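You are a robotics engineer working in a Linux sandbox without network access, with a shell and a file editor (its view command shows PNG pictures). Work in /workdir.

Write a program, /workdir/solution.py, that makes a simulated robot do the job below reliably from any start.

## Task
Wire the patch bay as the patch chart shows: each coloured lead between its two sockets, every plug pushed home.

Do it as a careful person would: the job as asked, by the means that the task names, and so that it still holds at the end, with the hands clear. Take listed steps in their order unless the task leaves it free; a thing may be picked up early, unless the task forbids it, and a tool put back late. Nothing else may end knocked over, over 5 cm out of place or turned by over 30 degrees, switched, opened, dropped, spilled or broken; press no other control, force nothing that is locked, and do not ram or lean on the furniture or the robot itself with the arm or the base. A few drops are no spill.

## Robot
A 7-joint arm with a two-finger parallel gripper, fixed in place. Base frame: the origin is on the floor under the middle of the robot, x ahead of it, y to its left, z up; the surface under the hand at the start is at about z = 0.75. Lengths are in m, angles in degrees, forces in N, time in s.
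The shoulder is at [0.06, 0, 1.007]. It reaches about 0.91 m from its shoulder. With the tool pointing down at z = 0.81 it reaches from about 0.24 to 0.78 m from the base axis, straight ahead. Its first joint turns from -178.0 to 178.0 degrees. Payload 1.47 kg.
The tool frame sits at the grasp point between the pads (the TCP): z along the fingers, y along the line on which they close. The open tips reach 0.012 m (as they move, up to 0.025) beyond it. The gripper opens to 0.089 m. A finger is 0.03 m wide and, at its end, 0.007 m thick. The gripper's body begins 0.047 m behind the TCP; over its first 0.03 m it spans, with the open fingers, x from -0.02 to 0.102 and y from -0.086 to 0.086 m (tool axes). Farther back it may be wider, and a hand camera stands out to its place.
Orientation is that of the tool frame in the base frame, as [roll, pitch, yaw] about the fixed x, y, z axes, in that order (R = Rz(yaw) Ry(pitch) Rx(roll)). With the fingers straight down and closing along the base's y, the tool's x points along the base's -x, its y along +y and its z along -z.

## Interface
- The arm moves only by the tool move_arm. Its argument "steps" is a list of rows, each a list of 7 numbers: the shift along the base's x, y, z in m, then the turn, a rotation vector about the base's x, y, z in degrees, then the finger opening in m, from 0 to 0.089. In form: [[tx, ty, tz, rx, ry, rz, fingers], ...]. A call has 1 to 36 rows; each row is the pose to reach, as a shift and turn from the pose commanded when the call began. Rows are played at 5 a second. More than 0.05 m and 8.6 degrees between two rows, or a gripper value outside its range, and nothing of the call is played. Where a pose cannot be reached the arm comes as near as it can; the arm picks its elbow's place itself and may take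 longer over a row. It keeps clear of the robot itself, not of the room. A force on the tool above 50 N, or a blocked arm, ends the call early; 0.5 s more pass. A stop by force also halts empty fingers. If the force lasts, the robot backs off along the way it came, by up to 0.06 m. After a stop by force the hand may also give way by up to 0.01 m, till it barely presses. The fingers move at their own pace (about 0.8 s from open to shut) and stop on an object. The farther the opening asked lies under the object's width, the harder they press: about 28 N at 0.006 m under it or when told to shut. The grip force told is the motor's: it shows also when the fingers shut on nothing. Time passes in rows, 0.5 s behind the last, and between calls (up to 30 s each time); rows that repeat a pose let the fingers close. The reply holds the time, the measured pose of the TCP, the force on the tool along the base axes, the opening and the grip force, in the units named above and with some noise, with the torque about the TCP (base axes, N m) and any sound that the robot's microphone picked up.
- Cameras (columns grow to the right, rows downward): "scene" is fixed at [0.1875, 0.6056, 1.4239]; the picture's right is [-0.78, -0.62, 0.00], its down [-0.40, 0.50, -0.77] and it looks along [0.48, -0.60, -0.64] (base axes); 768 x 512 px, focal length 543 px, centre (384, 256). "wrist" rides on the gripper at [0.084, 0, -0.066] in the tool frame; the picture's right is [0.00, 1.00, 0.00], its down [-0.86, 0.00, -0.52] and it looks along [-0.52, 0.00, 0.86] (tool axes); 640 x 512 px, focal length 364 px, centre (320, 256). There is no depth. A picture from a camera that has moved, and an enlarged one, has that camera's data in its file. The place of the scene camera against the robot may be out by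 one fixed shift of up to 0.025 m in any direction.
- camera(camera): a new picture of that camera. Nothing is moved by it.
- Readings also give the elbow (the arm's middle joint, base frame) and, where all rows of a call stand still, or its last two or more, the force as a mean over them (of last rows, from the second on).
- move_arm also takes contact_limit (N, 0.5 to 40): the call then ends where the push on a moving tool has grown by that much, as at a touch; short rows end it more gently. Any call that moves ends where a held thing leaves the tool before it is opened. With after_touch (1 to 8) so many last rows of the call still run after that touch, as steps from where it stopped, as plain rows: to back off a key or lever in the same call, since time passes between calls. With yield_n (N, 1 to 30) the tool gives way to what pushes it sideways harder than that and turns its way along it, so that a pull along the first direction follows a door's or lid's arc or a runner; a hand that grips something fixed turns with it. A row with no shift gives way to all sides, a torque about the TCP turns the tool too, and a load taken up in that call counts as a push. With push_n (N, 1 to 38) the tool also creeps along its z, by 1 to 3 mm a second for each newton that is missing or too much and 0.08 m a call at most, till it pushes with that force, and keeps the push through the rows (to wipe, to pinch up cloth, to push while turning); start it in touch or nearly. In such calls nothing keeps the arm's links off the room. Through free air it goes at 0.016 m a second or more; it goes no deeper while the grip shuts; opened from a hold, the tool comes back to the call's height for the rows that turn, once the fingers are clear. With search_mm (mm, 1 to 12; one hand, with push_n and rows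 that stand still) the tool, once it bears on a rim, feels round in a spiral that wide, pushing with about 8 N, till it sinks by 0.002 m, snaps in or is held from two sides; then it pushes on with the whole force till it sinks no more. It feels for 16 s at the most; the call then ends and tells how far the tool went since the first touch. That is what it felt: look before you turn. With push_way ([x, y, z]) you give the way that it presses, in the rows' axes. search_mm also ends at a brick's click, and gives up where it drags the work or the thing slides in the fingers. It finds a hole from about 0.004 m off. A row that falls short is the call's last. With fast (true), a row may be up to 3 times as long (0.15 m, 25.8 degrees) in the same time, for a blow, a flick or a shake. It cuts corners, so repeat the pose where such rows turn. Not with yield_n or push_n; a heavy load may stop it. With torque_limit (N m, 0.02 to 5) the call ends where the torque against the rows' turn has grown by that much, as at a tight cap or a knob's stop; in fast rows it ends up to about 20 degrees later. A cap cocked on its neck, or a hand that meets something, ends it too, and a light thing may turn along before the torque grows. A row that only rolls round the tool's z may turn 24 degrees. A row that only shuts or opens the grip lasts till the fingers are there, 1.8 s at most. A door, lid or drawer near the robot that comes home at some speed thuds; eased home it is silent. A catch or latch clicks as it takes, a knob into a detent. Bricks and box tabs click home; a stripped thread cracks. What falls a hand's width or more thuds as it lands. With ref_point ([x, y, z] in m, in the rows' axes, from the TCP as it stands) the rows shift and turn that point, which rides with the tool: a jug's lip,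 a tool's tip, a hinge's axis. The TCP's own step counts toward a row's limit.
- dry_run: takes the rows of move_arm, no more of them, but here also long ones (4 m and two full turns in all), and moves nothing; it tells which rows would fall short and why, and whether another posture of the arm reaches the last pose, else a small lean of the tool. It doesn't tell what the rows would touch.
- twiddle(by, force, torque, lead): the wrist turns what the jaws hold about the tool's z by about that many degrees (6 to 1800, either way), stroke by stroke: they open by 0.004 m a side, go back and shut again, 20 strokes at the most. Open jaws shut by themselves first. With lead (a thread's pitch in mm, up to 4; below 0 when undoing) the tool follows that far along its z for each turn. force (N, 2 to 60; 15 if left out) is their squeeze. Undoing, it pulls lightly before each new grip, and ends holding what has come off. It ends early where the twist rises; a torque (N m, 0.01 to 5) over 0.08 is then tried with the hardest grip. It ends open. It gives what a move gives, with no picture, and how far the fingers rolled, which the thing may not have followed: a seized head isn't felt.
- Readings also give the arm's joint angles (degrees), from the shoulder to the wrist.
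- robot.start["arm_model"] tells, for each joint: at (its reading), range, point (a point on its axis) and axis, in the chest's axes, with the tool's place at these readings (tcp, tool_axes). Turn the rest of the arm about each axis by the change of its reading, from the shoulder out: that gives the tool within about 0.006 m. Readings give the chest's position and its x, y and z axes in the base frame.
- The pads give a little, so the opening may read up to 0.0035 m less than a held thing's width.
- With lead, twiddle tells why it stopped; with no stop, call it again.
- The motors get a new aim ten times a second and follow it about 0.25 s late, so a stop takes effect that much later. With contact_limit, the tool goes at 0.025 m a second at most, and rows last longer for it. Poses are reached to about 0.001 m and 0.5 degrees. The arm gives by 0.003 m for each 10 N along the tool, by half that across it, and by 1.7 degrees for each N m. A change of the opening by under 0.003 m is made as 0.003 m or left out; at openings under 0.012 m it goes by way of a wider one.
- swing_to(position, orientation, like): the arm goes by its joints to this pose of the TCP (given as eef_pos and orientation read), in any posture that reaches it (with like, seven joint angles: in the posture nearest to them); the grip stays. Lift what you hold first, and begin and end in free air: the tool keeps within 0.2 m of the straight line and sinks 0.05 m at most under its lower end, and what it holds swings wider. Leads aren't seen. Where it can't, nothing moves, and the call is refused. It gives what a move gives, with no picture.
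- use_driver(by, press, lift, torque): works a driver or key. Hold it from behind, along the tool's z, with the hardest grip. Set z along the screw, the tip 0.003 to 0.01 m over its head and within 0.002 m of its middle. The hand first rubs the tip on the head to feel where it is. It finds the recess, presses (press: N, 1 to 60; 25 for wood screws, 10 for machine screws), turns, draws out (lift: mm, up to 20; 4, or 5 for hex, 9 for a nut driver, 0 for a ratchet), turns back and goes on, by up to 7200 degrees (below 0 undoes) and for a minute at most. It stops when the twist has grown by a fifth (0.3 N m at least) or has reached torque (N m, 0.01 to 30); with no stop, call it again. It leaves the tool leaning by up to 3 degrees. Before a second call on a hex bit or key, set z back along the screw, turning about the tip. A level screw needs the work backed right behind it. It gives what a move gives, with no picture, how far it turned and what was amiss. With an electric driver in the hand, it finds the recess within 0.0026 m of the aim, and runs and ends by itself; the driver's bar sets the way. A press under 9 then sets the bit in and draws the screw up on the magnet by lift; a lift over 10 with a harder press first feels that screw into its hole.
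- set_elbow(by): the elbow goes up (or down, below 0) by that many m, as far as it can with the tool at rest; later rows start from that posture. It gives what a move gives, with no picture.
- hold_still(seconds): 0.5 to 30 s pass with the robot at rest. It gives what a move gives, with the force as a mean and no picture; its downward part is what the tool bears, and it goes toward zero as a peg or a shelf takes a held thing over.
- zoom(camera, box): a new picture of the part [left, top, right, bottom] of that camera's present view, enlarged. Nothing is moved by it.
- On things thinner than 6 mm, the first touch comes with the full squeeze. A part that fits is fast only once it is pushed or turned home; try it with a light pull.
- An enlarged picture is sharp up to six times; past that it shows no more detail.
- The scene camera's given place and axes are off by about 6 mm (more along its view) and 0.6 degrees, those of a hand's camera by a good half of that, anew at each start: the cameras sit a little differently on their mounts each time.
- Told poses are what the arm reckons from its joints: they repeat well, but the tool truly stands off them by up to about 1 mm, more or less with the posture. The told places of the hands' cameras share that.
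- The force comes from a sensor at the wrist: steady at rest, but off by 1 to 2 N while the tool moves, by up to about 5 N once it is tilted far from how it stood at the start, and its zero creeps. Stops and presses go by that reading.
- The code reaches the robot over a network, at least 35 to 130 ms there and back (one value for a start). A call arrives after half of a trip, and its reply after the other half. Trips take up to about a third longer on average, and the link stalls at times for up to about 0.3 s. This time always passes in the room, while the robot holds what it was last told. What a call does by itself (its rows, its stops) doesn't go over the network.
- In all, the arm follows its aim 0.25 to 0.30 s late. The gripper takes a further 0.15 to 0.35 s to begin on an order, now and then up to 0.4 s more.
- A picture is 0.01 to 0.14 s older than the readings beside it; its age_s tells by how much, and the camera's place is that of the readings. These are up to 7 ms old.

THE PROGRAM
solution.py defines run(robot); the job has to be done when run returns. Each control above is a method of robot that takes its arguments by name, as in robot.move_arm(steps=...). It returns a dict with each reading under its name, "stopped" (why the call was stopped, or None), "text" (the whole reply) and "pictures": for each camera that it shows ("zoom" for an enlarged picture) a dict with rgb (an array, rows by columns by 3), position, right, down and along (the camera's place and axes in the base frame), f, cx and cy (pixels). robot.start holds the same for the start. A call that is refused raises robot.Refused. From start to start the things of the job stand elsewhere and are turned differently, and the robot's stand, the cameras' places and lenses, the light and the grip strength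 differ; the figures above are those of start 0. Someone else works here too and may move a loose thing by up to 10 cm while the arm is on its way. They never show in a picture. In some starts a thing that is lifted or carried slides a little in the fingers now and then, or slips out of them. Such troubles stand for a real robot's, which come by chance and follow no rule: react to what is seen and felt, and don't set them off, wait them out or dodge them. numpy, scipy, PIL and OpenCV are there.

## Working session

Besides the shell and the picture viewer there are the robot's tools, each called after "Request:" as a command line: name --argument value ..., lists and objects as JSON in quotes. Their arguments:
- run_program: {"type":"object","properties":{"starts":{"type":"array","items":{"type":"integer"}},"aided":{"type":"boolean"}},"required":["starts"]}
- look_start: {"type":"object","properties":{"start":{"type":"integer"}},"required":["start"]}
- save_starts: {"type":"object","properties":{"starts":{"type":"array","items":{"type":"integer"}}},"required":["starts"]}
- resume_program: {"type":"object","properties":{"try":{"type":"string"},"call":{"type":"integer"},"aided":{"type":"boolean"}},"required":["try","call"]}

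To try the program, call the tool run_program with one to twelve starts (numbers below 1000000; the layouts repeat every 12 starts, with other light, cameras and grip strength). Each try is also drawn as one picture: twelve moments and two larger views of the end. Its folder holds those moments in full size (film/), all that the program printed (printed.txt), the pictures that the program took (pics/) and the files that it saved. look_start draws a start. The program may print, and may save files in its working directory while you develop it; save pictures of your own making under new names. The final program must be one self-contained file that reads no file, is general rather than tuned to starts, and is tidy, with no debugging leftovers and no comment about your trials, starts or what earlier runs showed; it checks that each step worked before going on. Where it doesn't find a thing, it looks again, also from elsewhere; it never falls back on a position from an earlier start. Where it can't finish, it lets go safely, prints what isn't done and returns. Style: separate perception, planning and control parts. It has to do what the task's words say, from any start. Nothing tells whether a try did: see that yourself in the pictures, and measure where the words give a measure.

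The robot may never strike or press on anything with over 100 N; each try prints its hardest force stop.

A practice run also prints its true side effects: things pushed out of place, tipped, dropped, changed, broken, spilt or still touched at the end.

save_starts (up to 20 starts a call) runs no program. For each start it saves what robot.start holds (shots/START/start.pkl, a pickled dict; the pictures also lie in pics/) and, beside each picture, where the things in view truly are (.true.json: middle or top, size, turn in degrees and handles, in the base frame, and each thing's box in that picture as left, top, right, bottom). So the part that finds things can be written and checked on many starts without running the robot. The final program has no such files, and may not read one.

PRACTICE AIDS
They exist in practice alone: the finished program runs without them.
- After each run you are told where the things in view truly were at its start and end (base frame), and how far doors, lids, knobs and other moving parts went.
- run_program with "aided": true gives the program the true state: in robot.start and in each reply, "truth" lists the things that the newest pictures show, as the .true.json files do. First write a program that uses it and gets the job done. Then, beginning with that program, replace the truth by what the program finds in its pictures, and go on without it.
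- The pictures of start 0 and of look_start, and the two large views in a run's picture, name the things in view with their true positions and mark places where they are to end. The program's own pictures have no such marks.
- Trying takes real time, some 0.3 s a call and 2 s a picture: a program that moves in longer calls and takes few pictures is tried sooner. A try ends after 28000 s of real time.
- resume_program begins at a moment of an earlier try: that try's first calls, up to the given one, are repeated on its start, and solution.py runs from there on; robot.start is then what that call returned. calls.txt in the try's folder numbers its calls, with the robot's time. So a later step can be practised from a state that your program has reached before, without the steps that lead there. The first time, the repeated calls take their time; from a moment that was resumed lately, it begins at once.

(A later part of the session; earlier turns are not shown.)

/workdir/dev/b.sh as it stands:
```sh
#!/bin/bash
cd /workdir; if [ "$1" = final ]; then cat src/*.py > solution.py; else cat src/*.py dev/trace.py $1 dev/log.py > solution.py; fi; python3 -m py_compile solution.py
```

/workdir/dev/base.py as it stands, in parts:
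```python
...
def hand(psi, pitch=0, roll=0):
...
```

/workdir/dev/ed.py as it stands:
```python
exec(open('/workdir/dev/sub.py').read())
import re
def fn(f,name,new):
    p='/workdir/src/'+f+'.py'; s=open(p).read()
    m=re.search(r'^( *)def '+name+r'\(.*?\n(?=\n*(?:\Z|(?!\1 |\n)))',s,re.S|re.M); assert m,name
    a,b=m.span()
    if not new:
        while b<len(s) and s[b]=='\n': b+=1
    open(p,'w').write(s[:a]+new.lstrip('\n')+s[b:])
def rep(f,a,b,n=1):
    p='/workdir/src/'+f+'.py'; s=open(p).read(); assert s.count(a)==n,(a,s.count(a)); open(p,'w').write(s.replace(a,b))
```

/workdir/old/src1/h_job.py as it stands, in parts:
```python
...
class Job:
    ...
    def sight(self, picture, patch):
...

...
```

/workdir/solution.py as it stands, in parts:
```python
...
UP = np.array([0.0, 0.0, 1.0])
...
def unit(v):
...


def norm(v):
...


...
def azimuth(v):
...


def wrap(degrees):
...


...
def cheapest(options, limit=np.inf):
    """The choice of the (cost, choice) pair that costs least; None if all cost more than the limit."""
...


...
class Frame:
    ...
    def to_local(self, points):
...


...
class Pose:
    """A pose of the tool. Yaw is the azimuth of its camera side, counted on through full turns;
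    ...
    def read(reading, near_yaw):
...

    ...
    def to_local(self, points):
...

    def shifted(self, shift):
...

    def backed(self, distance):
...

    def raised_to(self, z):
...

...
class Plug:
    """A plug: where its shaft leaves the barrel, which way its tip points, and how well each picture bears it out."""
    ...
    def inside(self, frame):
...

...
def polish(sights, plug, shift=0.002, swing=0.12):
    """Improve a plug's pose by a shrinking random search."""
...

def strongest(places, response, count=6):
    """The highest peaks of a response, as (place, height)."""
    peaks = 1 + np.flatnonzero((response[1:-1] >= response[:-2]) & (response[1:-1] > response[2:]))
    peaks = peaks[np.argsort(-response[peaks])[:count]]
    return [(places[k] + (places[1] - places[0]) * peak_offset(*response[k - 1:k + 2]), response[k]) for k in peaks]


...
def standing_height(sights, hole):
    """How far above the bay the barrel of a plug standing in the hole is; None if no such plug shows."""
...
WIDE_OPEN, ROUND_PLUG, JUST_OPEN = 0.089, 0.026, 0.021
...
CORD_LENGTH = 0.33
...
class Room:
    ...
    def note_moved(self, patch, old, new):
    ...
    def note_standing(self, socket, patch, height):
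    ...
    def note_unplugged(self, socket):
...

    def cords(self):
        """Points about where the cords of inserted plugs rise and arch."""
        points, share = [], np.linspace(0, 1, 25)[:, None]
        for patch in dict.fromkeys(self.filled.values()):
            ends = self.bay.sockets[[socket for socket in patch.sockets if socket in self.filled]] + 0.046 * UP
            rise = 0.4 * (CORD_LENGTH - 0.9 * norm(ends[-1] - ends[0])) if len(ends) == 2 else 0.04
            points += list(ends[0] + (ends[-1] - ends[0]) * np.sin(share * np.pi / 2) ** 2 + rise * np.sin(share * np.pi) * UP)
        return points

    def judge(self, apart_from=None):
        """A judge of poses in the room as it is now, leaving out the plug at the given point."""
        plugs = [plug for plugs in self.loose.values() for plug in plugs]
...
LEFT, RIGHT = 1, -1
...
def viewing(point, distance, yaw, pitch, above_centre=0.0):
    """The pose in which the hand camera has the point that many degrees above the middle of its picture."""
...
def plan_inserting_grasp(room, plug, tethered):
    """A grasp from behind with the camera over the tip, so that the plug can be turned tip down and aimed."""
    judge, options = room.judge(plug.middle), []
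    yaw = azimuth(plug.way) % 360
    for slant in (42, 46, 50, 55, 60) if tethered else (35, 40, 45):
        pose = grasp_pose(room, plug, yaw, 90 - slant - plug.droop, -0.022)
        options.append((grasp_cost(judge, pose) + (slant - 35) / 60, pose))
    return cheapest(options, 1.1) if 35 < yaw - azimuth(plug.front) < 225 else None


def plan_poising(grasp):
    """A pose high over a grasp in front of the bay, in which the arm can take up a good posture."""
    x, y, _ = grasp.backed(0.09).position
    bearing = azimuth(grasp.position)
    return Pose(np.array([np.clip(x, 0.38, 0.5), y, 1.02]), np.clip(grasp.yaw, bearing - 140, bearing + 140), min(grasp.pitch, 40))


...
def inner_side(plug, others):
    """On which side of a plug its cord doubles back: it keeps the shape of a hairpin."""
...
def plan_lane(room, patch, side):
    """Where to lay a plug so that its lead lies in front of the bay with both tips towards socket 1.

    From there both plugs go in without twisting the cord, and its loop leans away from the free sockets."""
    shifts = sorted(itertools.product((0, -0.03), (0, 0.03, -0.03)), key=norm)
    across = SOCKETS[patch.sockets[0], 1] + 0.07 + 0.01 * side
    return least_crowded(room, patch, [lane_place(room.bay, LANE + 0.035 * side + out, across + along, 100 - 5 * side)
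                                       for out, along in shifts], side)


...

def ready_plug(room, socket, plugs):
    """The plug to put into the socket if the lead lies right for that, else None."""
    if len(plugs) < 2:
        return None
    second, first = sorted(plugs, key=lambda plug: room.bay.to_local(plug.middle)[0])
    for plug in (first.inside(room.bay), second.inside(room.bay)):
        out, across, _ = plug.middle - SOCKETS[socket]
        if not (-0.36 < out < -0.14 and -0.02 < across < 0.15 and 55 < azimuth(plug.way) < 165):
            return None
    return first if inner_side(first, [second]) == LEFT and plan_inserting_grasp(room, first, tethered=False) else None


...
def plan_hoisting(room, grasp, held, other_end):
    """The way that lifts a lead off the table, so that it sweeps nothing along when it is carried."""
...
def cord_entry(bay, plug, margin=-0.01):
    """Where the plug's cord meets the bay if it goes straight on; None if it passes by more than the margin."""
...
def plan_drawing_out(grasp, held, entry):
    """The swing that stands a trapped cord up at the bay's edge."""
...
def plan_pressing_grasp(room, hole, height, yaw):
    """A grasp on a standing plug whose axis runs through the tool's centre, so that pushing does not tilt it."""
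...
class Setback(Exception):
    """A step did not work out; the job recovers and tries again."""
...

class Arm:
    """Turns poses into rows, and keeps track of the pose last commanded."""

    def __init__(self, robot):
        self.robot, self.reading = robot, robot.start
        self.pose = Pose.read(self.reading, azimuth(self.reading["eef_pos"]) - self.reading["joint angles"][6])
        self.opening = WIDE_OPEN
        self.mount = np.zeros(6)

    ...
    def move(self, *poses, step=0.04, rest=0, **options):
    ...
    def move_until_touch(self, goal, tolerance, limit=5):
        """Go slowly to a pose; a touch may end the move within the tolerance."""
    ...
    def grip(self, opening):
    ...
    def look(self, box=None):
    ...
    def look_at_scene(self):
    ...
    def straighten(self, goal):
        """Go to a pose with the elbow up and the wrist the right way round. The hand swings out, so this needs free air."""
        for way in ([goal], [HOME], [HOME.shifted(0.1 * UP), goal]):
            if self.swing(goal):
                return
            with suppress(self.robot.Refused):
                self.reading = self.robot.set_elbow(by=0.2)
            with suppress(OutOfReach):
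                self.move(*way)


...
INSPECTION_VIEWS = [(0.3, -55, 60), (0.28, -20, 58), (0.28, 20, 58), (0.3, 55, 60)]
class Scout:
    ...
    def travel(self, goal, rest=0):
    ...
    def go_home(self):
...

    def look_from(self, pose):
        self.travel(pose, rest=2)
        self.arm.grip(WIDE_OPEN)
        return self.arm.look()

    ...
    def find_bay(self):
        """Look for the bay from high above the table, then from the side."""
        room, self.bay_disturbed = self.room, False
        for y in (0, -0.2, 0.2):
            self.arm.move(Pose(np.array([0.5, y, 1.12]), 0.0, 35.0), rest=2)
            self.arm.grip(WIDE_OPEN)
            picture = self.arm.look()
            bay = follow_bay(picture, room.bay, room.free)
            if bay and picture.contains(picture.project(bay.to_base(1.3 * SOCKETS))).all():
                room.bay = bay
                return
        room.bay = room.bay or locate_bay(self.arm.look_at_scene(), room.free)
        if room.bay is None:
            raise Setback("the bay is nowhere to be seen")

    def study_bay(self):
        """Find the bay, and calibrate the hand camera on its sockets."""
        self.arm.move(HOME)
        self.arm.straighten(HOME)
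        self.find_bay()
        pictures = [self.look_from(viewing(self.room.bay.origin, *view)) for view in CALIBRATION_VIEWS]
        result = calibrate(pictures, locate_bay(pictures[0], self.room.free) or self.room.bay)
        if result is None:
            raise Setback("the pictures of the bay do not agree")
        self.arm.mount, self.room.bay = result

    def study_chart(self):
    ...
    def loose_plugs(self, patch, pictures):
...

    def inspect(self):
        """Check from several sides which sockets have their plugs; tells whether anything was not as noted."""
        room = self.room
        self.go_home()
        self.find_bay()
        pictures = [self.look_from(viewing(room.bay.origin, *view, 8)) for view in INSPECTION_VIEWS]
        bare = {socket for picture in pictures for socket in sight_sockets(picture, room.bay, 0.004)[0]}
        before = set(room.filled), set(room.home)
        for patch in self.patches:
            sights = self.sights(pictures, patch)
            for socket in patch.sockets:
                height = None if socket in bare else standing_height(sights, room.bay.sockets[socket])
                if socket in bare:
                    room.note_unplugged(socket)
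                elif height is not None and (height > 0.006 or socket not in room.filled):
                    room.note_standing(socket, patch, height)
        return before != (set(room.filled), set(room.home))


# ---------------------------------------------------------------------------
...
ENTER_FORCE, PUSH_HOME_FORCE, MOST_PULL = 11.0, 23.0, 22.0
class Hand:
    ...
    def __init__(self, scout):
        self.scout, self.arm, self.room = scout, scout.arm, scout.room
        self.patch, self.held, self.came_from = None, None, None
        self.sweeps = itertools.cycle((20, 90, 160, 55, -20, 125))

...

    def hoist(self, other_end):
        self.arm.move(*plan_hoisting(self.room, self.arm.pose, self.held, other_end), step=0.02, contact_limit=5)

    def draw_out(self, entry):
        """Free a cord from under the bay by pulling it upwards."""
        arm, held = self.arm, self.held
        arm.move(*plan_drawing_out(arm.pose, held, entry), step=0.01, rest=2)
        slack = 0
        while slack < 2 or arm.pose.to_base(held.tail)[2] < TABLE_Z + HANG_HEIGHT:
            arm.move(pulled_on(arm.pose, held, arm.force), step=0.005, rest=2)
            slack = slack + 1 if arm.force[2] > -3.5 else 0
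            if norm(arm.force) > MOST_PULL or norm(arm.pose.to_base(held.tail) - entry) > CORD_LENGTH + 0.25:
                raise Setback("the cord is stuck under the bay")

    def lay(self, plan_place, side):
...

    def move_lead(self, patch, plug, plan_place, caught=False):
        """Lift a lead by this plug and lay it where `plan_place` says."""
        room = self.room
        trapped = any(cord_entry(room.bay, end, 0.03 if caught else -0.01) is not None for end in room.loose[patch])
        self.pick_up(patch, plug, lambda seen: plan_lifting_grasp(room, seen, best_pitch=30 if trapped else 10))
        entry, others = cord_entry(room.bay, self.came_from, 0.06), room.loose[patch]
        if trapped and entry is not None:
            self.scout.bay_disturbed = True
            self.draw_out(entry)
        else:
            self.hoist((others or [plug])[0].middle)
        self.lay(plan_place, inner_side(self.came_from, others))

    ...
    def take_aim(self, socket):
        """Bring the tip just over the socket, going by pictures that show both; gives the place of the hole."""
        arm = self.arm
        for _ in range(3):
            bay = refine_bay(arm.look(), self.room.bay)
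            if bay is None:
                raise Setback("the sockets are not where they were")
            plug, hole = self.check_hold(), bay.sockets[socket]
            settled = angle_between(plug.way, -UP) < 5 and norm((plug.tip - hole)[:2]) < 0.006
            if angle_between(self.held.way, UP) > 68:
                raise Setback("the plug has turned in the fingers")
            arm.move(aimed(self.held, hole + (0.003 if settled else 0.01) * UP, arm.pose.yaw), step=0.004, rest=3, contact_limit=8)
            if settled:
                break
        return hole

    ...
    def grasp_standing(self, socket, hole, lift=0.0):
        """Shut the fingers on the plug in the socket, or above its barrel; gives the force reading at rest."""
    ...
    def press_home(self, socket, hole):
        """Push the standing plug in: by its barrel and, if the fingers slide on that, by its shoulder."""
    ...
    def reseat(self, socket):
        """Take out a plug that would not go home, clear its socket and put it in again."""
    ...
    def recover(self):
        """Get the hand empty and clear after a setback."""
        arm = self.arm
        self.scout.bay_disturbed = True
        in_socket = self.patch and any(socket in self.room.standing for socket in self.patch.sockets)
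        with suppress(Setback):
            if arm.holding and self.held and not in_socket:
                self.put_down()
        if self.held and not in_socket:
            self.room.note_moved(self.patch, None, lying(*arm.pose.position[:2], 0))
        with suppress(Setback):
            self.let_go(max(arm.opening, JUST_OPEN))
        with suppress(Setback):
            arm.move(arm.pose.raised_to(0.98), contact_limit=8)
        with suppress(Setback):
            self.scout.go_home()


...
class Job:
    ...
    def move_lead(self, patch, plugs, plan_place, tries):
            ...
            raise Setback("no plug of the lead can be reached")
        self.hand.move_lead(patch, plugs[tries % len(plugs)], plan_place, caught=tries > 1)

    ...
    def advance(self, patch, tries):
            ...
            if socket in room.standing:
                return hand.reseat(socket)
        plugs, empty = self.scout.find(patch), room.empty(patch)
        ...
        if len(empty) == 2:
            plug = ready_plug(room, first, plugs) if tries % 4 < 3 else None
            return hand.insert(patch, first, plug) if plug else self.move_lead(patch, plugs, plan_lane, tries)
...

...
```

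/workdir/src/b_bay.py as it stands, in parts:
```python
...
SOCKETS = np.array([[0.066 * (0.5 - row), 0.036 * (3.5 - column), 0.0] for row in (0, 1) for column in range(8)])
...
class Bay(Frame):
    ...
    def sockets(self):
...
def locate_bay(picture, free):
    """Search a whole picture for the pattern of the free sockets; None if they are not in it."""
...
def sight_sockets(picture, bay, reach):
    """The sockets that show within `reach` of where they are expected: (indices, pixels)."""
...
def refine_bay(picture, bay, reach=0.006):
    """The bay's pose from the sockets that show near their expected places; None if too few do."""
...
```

View /workdir/tmp/v.png

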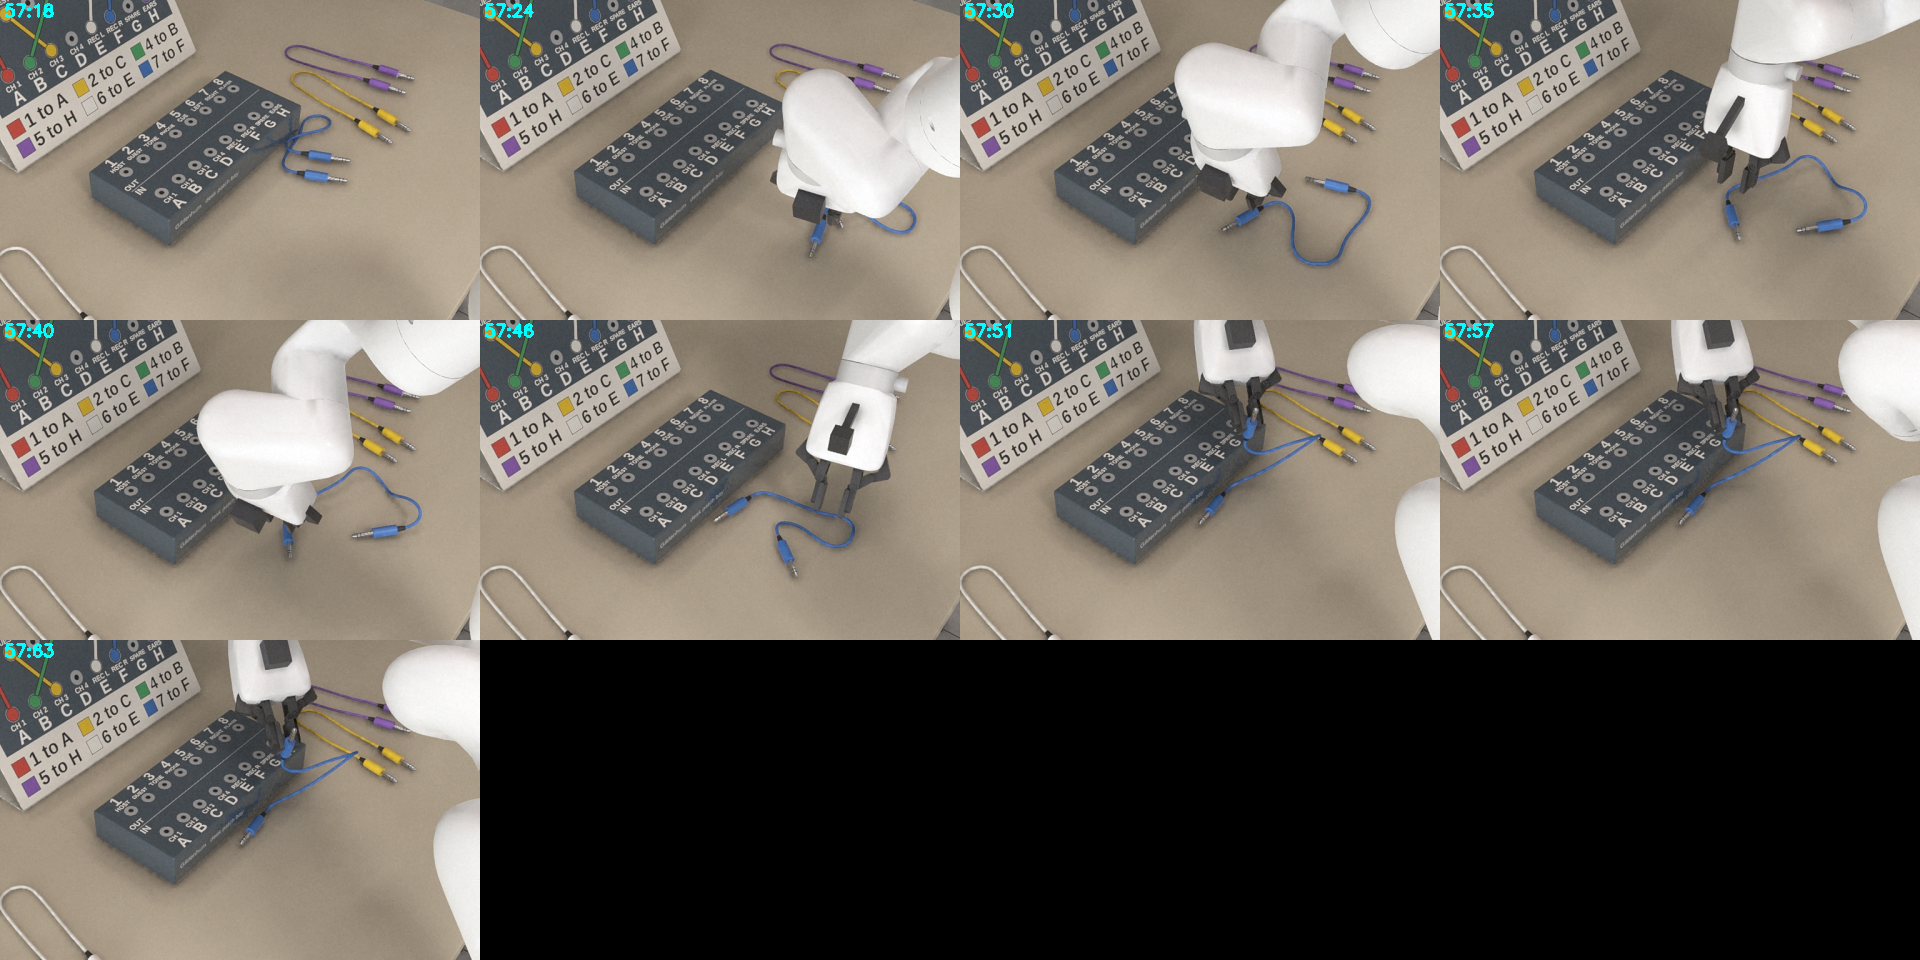

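```bash
cd /workdir && cp -r src old/src3 && cat > tmp/e.py <<'EOF'
exec(open('/workdir/dev/ed.py').read())
rep('f_plans','return cheapest(options, 1.1) if','return cheapest(options, 1.6 if tethered else 1.1) if')
rep('f_plans','y, 1.02]), np.clip(grasp.yaw, bearing - 140, bearing + 140), min(grasp.pitch, 40))','''y, 1.06]), np.clip(grasp.yaw, bearing - 140, bearing + 140), min(grasp.pitch, 20))


def plan_close_looks(room, grasp):
    """Two poses over a grasp for a stereo look at the plug, if possible too upright to touch its cord."""
    judge, options = room.judge(), []
    for pitch in (min(grasp.pitch, 20), grasp.pitch):
        over = Pose(grasp.position + 0.015 * UP, grasp.yaw, pitch)
        poses = [over.shifted(over.axes @ [-0.015, 0.03 * side, -0.09]) for side in (-1, 1)]
        options.append((max(map(judge.cost, poses)) + pitch / 100, poses))
    return cheapest(options)''')
fn('f_plans','ready_plug','''
def ready_plug(room, socket, plugs, strictly):
    """The plug to put into the socket if it lies right for that (strictly: its whole lead), else None."""
    def in_lane(plug):
        out, across, _ = room.bay.to_local(plug.middle) - SOCKETS[socket]
        return -0.36 < out < -0.14 and -0.02 < across < 0.17 and 55 < wrap(azimuth(plug.way) - room.bay.yaw) < 165

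    plugs = sorted(filter(in_lane, plugs), key=lambda plug: -room.bay.to_local(plug.middle)[0])
    if strictly and (len(plugs) < 2 or inner_side(plugs[0], plugs[1:]) != LEFT):
        return None
    return next((plug for plug in plugs[:1 if strictly else 2] if plan_inserting_grasp(room, plug, tethered=False)), None)
''')
rep('f_plans','SOCKETS[patch.sockets[0], 1] + 0.07 + 0.01 * side','SOCKETS[patch.sockets[0], 1] + 0.085 + 0.01 * side')
fn('e_room','cords','''
    def cords(self):
        """Points about where the cords of inserted plugs rise and arch."""
        points, share = [], np.linspace(0, 1, 25)[:, None]
        for patch in dict.fromkeys(self.filled.values()):
            plugs = [Plug(self.bay.sockets[socket], -UP) for socket in patch.sockets if socket in self.filled] + self.loose[patch]
            start, end = plugs[0].tail, plugs[:2][-1].tail
            rise = 0.44 * np.sqrt(max(CORD_LENGTH ** 2 - 1.2 * norm(end - start) ** 2, 0))
            points += list(start + (end - start) * np.sin(share * np.pi / 2) ** 2 + rise * np.sin(share * np.pi) * UP)
        return points
''')
fn('h_job','pick_up','''
    def close_in(self, patch, plug, plan):
        """Bring the fingers just short of the grasp that `plan` gives, following the plug if it shifts; gives plug and grasp."""
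        arm, scout = self.arm, self.scout
        poses = plan_close_looks(self.room, needed(plan(plug), "no room to grasp the plug"))
        arm.grip(ROUND_PLUG)
        pictures = [scout.look_from(pose, ROUND_PLUG) for pose in poses]
        for _ in range(4):
            nearest = cheapest([(norm(seen.middle - plug.middle), seen) for seen in scout.loose_plugs(patch, pictures)], 0.06)
            self.room.note_moved(patch, plug, needed(nearest, "the plug is not where it was"))
            plug, grasp = nearest, needed(plan(nearest), "no room to grasp the plug")
            pictures = [scout.look_from(grasp.backed(0.035), ROUND_PLUG)]
            if still_there(*scout.sights(pictures, patch), plug):
                return plug, grasp
        raise Setback("the plug keeps shifting")

    def pick_up(self, patch, plug, plan):
        arm = self.arm
        plug, grasp = self.close_in(patch, plug, plan)
        arm.move_until_touch(grasp, 0.007)
        arm.grip(0)
        if not arm.holds_barrel:
            raise Setback("the fingers missed the barrel")
        self.room.note_moved(patch, plug, None)
        held = plug.inside(arm.measured)
        self.patch, self.held, self.came_from = patch, Plug(held.front * [1, 0, 1], unit(held.way * [1, 0, 1])), plug
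''')
rep('g_arm','''class Arm:''','''def needed(thing, complaint):
    """The thing, which must not be None."""
    if thing is None:
        raise Setback(complaint)
    return thing


class Arm:''')
rep('d_plugs','''def strongest(''','''def still_there(sight, plug):
    fit = polish([sight], plug, 0.001, 0.03)
    return fit.support[0] > 0.4 and norm(np.cross(fit.middle - plug.middle, unit(plug.middle - sight.picture.origin))) < 0.003


def strongest(''')
fn('h_job','look_from','''
    def look_from(self, pose, opening=WIDE_OPEN):
        self.travel(pose, rest=2)
        self.arm.grip(opening)
        return self.arm.look()
''')
rep('h_job','''        room.bay = room.bay or locate_bay(self.arm.look_at_scene(), room.free)
        if room.bay is None:
            raise Setback("the bay is nowhere to be seen")
''','''        room.bay = room.bay or needed(locate_bay(self.arm.look_at_scene(), room.free), "the bay is nowhere to be seen")
''')
rep('h_job','''        if result is None:
            raise Setback("the pictures of the bay do not agree")
        self.arm.mount, self.room.bay = result
''','''        self.arm.mount, self.room.bay = needed(result, "the pictures of the bay do not agree")
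''')
rep('h_job','''            bay = refine_bay(arm.look(), self.room.bay)
            if bay is None:
                raise Setback("the sockets are not where they were")
''','''            bay = needed(refine_bay(arm.look(), self.room.bay), "the sockets are not where they were")
''')
fn('h_job','inspect','''
    def inspect(self):
        """Check from several sides which sockets have their plugs; tells whether anything was not as noted."""
        room = self.room
        self.go_home()
        self.find_bay()
        pictures = [self.look_from(viewing(room.bay.origin, *view, 8)) for view in INSPECTION_VIEWS]
        bare = [socket for picture in pictures for socket in sight_sockets(picture, room.bay, 0.004)[0]]
        before = set(room.filled), set(room.home)
        for patch in self.patches:
            sights = self.sights(pictures, patch)
            for socket in patch.sockets:
                height = standing_height(sights, room.bay.sockets[socket])
                if height is None and bare.count(socket) > 1:
                    room.note_unplugged(socket)
                elif height is not None and socket not in bare and (height > 0.007 or socket not in room.filled):
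                    room.note_standing(socket, patch, height)
        return before != (set(room.filled), set(room.home))
''')
rep('h_job','''        self.sweeps = ''','''        self.snagged, self.freed = set(), set()
        self.sweeps = ''')
fn('h_job','hoist','''
    def hoist(self, other_end):
        try:
            self.arm.move(*plan_hoisting(self.room, self.arm.pose, self.held, other_end), step=0.02, contact_limit=5)
        except Setback:
            if self.arm.holding:
                self.snagged.add(self.patch)
            raise
''')
rep('h_job','''        arm.move(*plan_drawing_out(arm.pose, held, entry), step=0.01, rest=2)
''','''        with suppress(OutOfReach):
            arm.move(*plan_drawing_out(arm.pose, held, entry), step=0.01, rest=2)
''')
rep('h_job','''    def move_lead(self, patch, plug, plan_place, caught=False):
        """Lift a lead by this plug and lay it where `plan_place` says."""
        room = self.room
        trapped = any(cord_entry(room.bay, end, 0.03 if caught else -0.01) is not None for end in room.loose[patch])
''','''    def move_lead(self, patch, plug, plan_place):
        """Lift a lead by this plug and lay it where `plan_place` says."""
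        room, margin = self.room, 0.03 if patch in self.snagged else -0.01
        trapped = patch not in self.freed and any(cord_entry(room.bay, end, margin) is not None for end in room.loose[patch])
''')
rep('h_job','''        self.lay(plan_place, inner_side(self.came_from, others))''','''        self.freed.add(patch)
        self.lay(plan_place, inner_side(self.came_from, others))''')
rep('h_job',', plan_place, caught=tries > 1)',', plan_place)')
rep('h_job','ready_plug(room, first, plugs) if tries % 4 < 3 else None','ready_plug(room, first, plugs, strictly=tries < 2) if tries % 5 < 4 else None')
fn('h_job','unplug','''
    def approach(self, socket):
        """Bring the empty hand near the plug in a socket."""
        arm, room = self.arm, self.room
        grasp = plan_pressing_grasp(room, room.bay.sockets[socket], room.standing.setdefault(socket, 0.0), room.bay.yaw + 90)
        if norm(arm.pose.position - grasp.position) > 0.08:
            self.scout.go_home()
            arm.grip(JUST_OPEN)
            self.scout.travel(grasp.backed(0.08))

    def press_again(self, socket):
        self.approach(socket)
        self.press_home(socket, self.room.bay.sockets[socket])

    def unplug(self, socket):
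        arm, room = self.arm, self.room
        self.approach(socket)
        self.grasp_standing(socket, room.bay.sockets[socket])
        arm.move(arm.pose.shifted((0.04 - room.standing[socket]) * UP), step=0.002, rest=2, contact_limit=MOST_PULL)
        room.note_unplugged(socket)
        self.came_from = plan_lane(room, self.patch, LEFT)
''')
rep('h_job','''                return hand.reseat(socket)''','''                return hand.press_again(socket) if room.standing[socket] > 0.007 and tries % 3 < 2 else hand.reseat(socket)''')
rep('h_job','arm.pose.raised_to(0.98)','arm.pose.raised_to(1.06)')
EOF
python3 tmp/e.py && cat > dev/x1.py <<'EOF'
MOST_TIME = 1900
MOST_SETBACKS = 5
EOF
dev/b.sh dev/x1.py && python3 -m pyflakes solution.py | head; sed -n 1,129p src/b_bay.py
```

```text
# ---------------------------------------------------------------------------
# Perception: the bay
# ---------------------------------------------------------------------------

SOCKET_NAMES = "12345678ABCDEFGH"
SOCKETS = np.array([[0.066 * (0.5 - row), 0.036 * (3.5 - column), 0.0] for row in (0, 1) for column in range(8)])
HOLE_RADIUS, RING_RADIUS = 0.0036, 0.0098
BAY_HEIGHT = 0.055


class Bay(Frame):
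    """The bay's top face: x towards the numbered row, y towards socket 1, z up."""

    @property
    def sockets(self):
        return self.to_base(SOCKETS)

    def moved(self, change):
        return Bay(self.origin + change[:3], Rotation.from_rotvec(change[3:]).as_matrix() @ self.axes)


def ring_likeness(grey, step):
    """How much each place of a plan view, `step` metres to the pixel, looks like a socket."""
    half = int(round((RING_RADIUS + 0.002) / step))
    radius = np.hypot(*np.mgrid[-half:half + 1, -half:half + 1]) * step
    inside = lambda edge: np.clip((edge - radius) / max(step, 0.0008) + 0.5, 0, 1)
    window = inside(RING_RADIUS + 0.0018)
    window /= window.sum()
    template = inside(RING_RADIUS) - 1.2 * inside(HOLE_RADIUS)
    template -= (template * window).sum()
    template /= np.sqrt((template ** 2 * window).sum())
    spread = cv2.filter2D(grey ** 2, -1, window) - cv2.filter2D(grey, -1, window) ** 2
    return cv2.filter2D(grey, -1, template * window) / np.sqrt(np.maximum(spread, 0) + 9.0)


def locate_bay(picture, free):
    """Search a whole picture for the pattern of the free sockets; None if they are not in it."""
    step = 0.0015
    x, y = np.meshgrid(np.arange(0.25, 0.95, step), np.arange(-0.55, 0.55, step), indexing="ij")
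    plane = np.stack([x, y, np.full_like(x, TABLE_Z + BAY_HEIGHT)], -1)
    score = ring_likeness(picture.sample(plane).mean(2, dtype=np.float32), step)
    score *= picture.contains(picture.project(plane), 4)
    score = cv2.GaussianBlur(ndimage.maximum_filter(np.maximum(score - 0.35, 0), 3), (0, 0), 0.8)
    peaks = np.argwhere((score == ndimage.maximum_filter(score, 9)) & (score > 0.15))
    peaks = peaks[np.argsort(-score[tuple(peaks.T)])[:12]]
    best, best_score = None, 0.6 + 0.1 * len(free)
    for yaw in np.arange(-60, 60, 0.75) if len(peaks) else []:
        axes = turn(UP, yaw)
        offsets = (SOCKETS[free] @ axes.T)[:, :2] / step
        centres = (peaks[:, None] - offsets).reshape(-1, 2)
        totals = sample(score, (centres[:, None] + offsets)[..., ::-1]).sum(1)
        if totals.max() > best_score:
            best_score = totals.max()
            best = Bay(plane[0, 0] + np.append(centres[totals.argmax()] * step, 0), axes)
    return best


def sight_sockets(picture, bay, reach):
    """The sockets that show within `reach` of where they are expected: (indices, pixels)."""
    step = 0.0004
    inner = int(reach / step) + 1
    half = inner + int((RING_RADIUS + 0.002) / step)
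    patch = np.dstack([*np.mgrid[-half:half + 1, -half:half + 1] * step, np.zeros((2 * half + 1,) * 2)])
    grey = picture.rgb.mean(2, dtype=np.float32)
    indices, pixels = [], []
    for index, socket in enumerate(SOCKETS):
        centre = bay.to_base(socket)
        if not picture.contains(picture.project(centre), abs(picture.f * RING_RADIUS / picture.depth(centre))):
            continue
        score = ring_likeness(picture.sample(bay.to_base(socket + patch), grey), step)
        score = score[half - inner:half + inner + 1, half - inner:half + inner + 1]
        i, j = np.unravel_index(score.argmax(), score.shape)
        if score[i, j] < 0.75 or min(i, j) == 0 or max(i, j) == 2 * inner:
            continue
        found = np.array([i + peak_offset(*score[i - 1:i + 2, j]), j + peak_offset(*score[i, j - 1:j + 2]), inner])
        indices.append(index)
        pixels.append(picture.project(bay.to_base(socket + (found - inner) * step)))
    return np.array(indices, int), np.array(pixels).reshape(-1, 2)


def peak_offset(before, at, after):
    return 0.5 * (before - after) / np.minimum(before - 2 * at + after, -1e-9)


def calibrate(pictures, bay):
    """Fit the hand camera's mount and the bay's pose together to the sockets in several pictures.

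    Each picture may be off by the arm's own small error. Gives (mount, bay), or None if they don't agree."""
    spread = np.r_[[0.012] * 3, [0.015] * 3, 1, 1, 0.003, 0.02, 0.02, 1, [0.0006] * 3 * len(pictures)]
    guess = np.zeros(len(spread))
    for reach in (0.014, 0.003):
        sightings = [sight_sockets(picture, bay.moved(guess[6:12]), reach) for picture in pictures]

        def misfit(x):
            sockets, errors = bay.moved(x[6:12]).sockets, [x / spread]
            for picture, (indices, pixels), slack in zip(pictures, sightings, x[12:].reshape(-1, 3)):
                picture.remount(x[:6])
                errors.append((picture.project(sockets[indices] + slack) - pixels).ravel() / 0.2)
            return np.concatenate(errors)

        guess = least_squares(misfit, guess, loss="soft_l1", f_scale=2, x_scale=0.003, max_nfev=60).x
        errors = np.abs(misfit(guess))
    if min(len(indices) for indices, _ in sightings) < 5 or np.percentile(errors, 90) > 2.5:
        return None
    return guess[:6], bay.moved(guess[6:12])


def refine_bay(picture, bay, reach=0.006):
    """The bay's pose from the sockets that show near their expected places; None if too few do."""
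    indices, pixels = sight_sockets(picture, bay, reach)
    if len(indices) == 0:
        return None
    spread = np.array([0.004, 0.004, 0.001, 0.004, 0.004, 0.02])

    def misfit(change):
        return np.r_[change / spread, (picture.project(bay.moved(change).sockets[indices]) - pixels).ravel() / 0.2]

    fit = least_squares(misfit, np.zeros(6), loss="soft_l1", x_scale=0.003)
    return bay.moved(fit.x) if np.median(np.abs(fit.fun[6:])) < 2 else None


def follow_bay(picture, bay, free):
    """The bay's pose: as it was, unless the picture shows its free sockets better elsewhere. None if they don't show."""
    options = [(-len(sight_sockets(picture, pose, 0.006)[0]) - credit, pose)
               for pose, credit in [(bay, 0.5), (locate_bay(picture, free), 0)] if pose]
    best = cheapest(options, -2.5)
    return best and refine_bay(picture, best)
python3.13: No module named pyflakes
```

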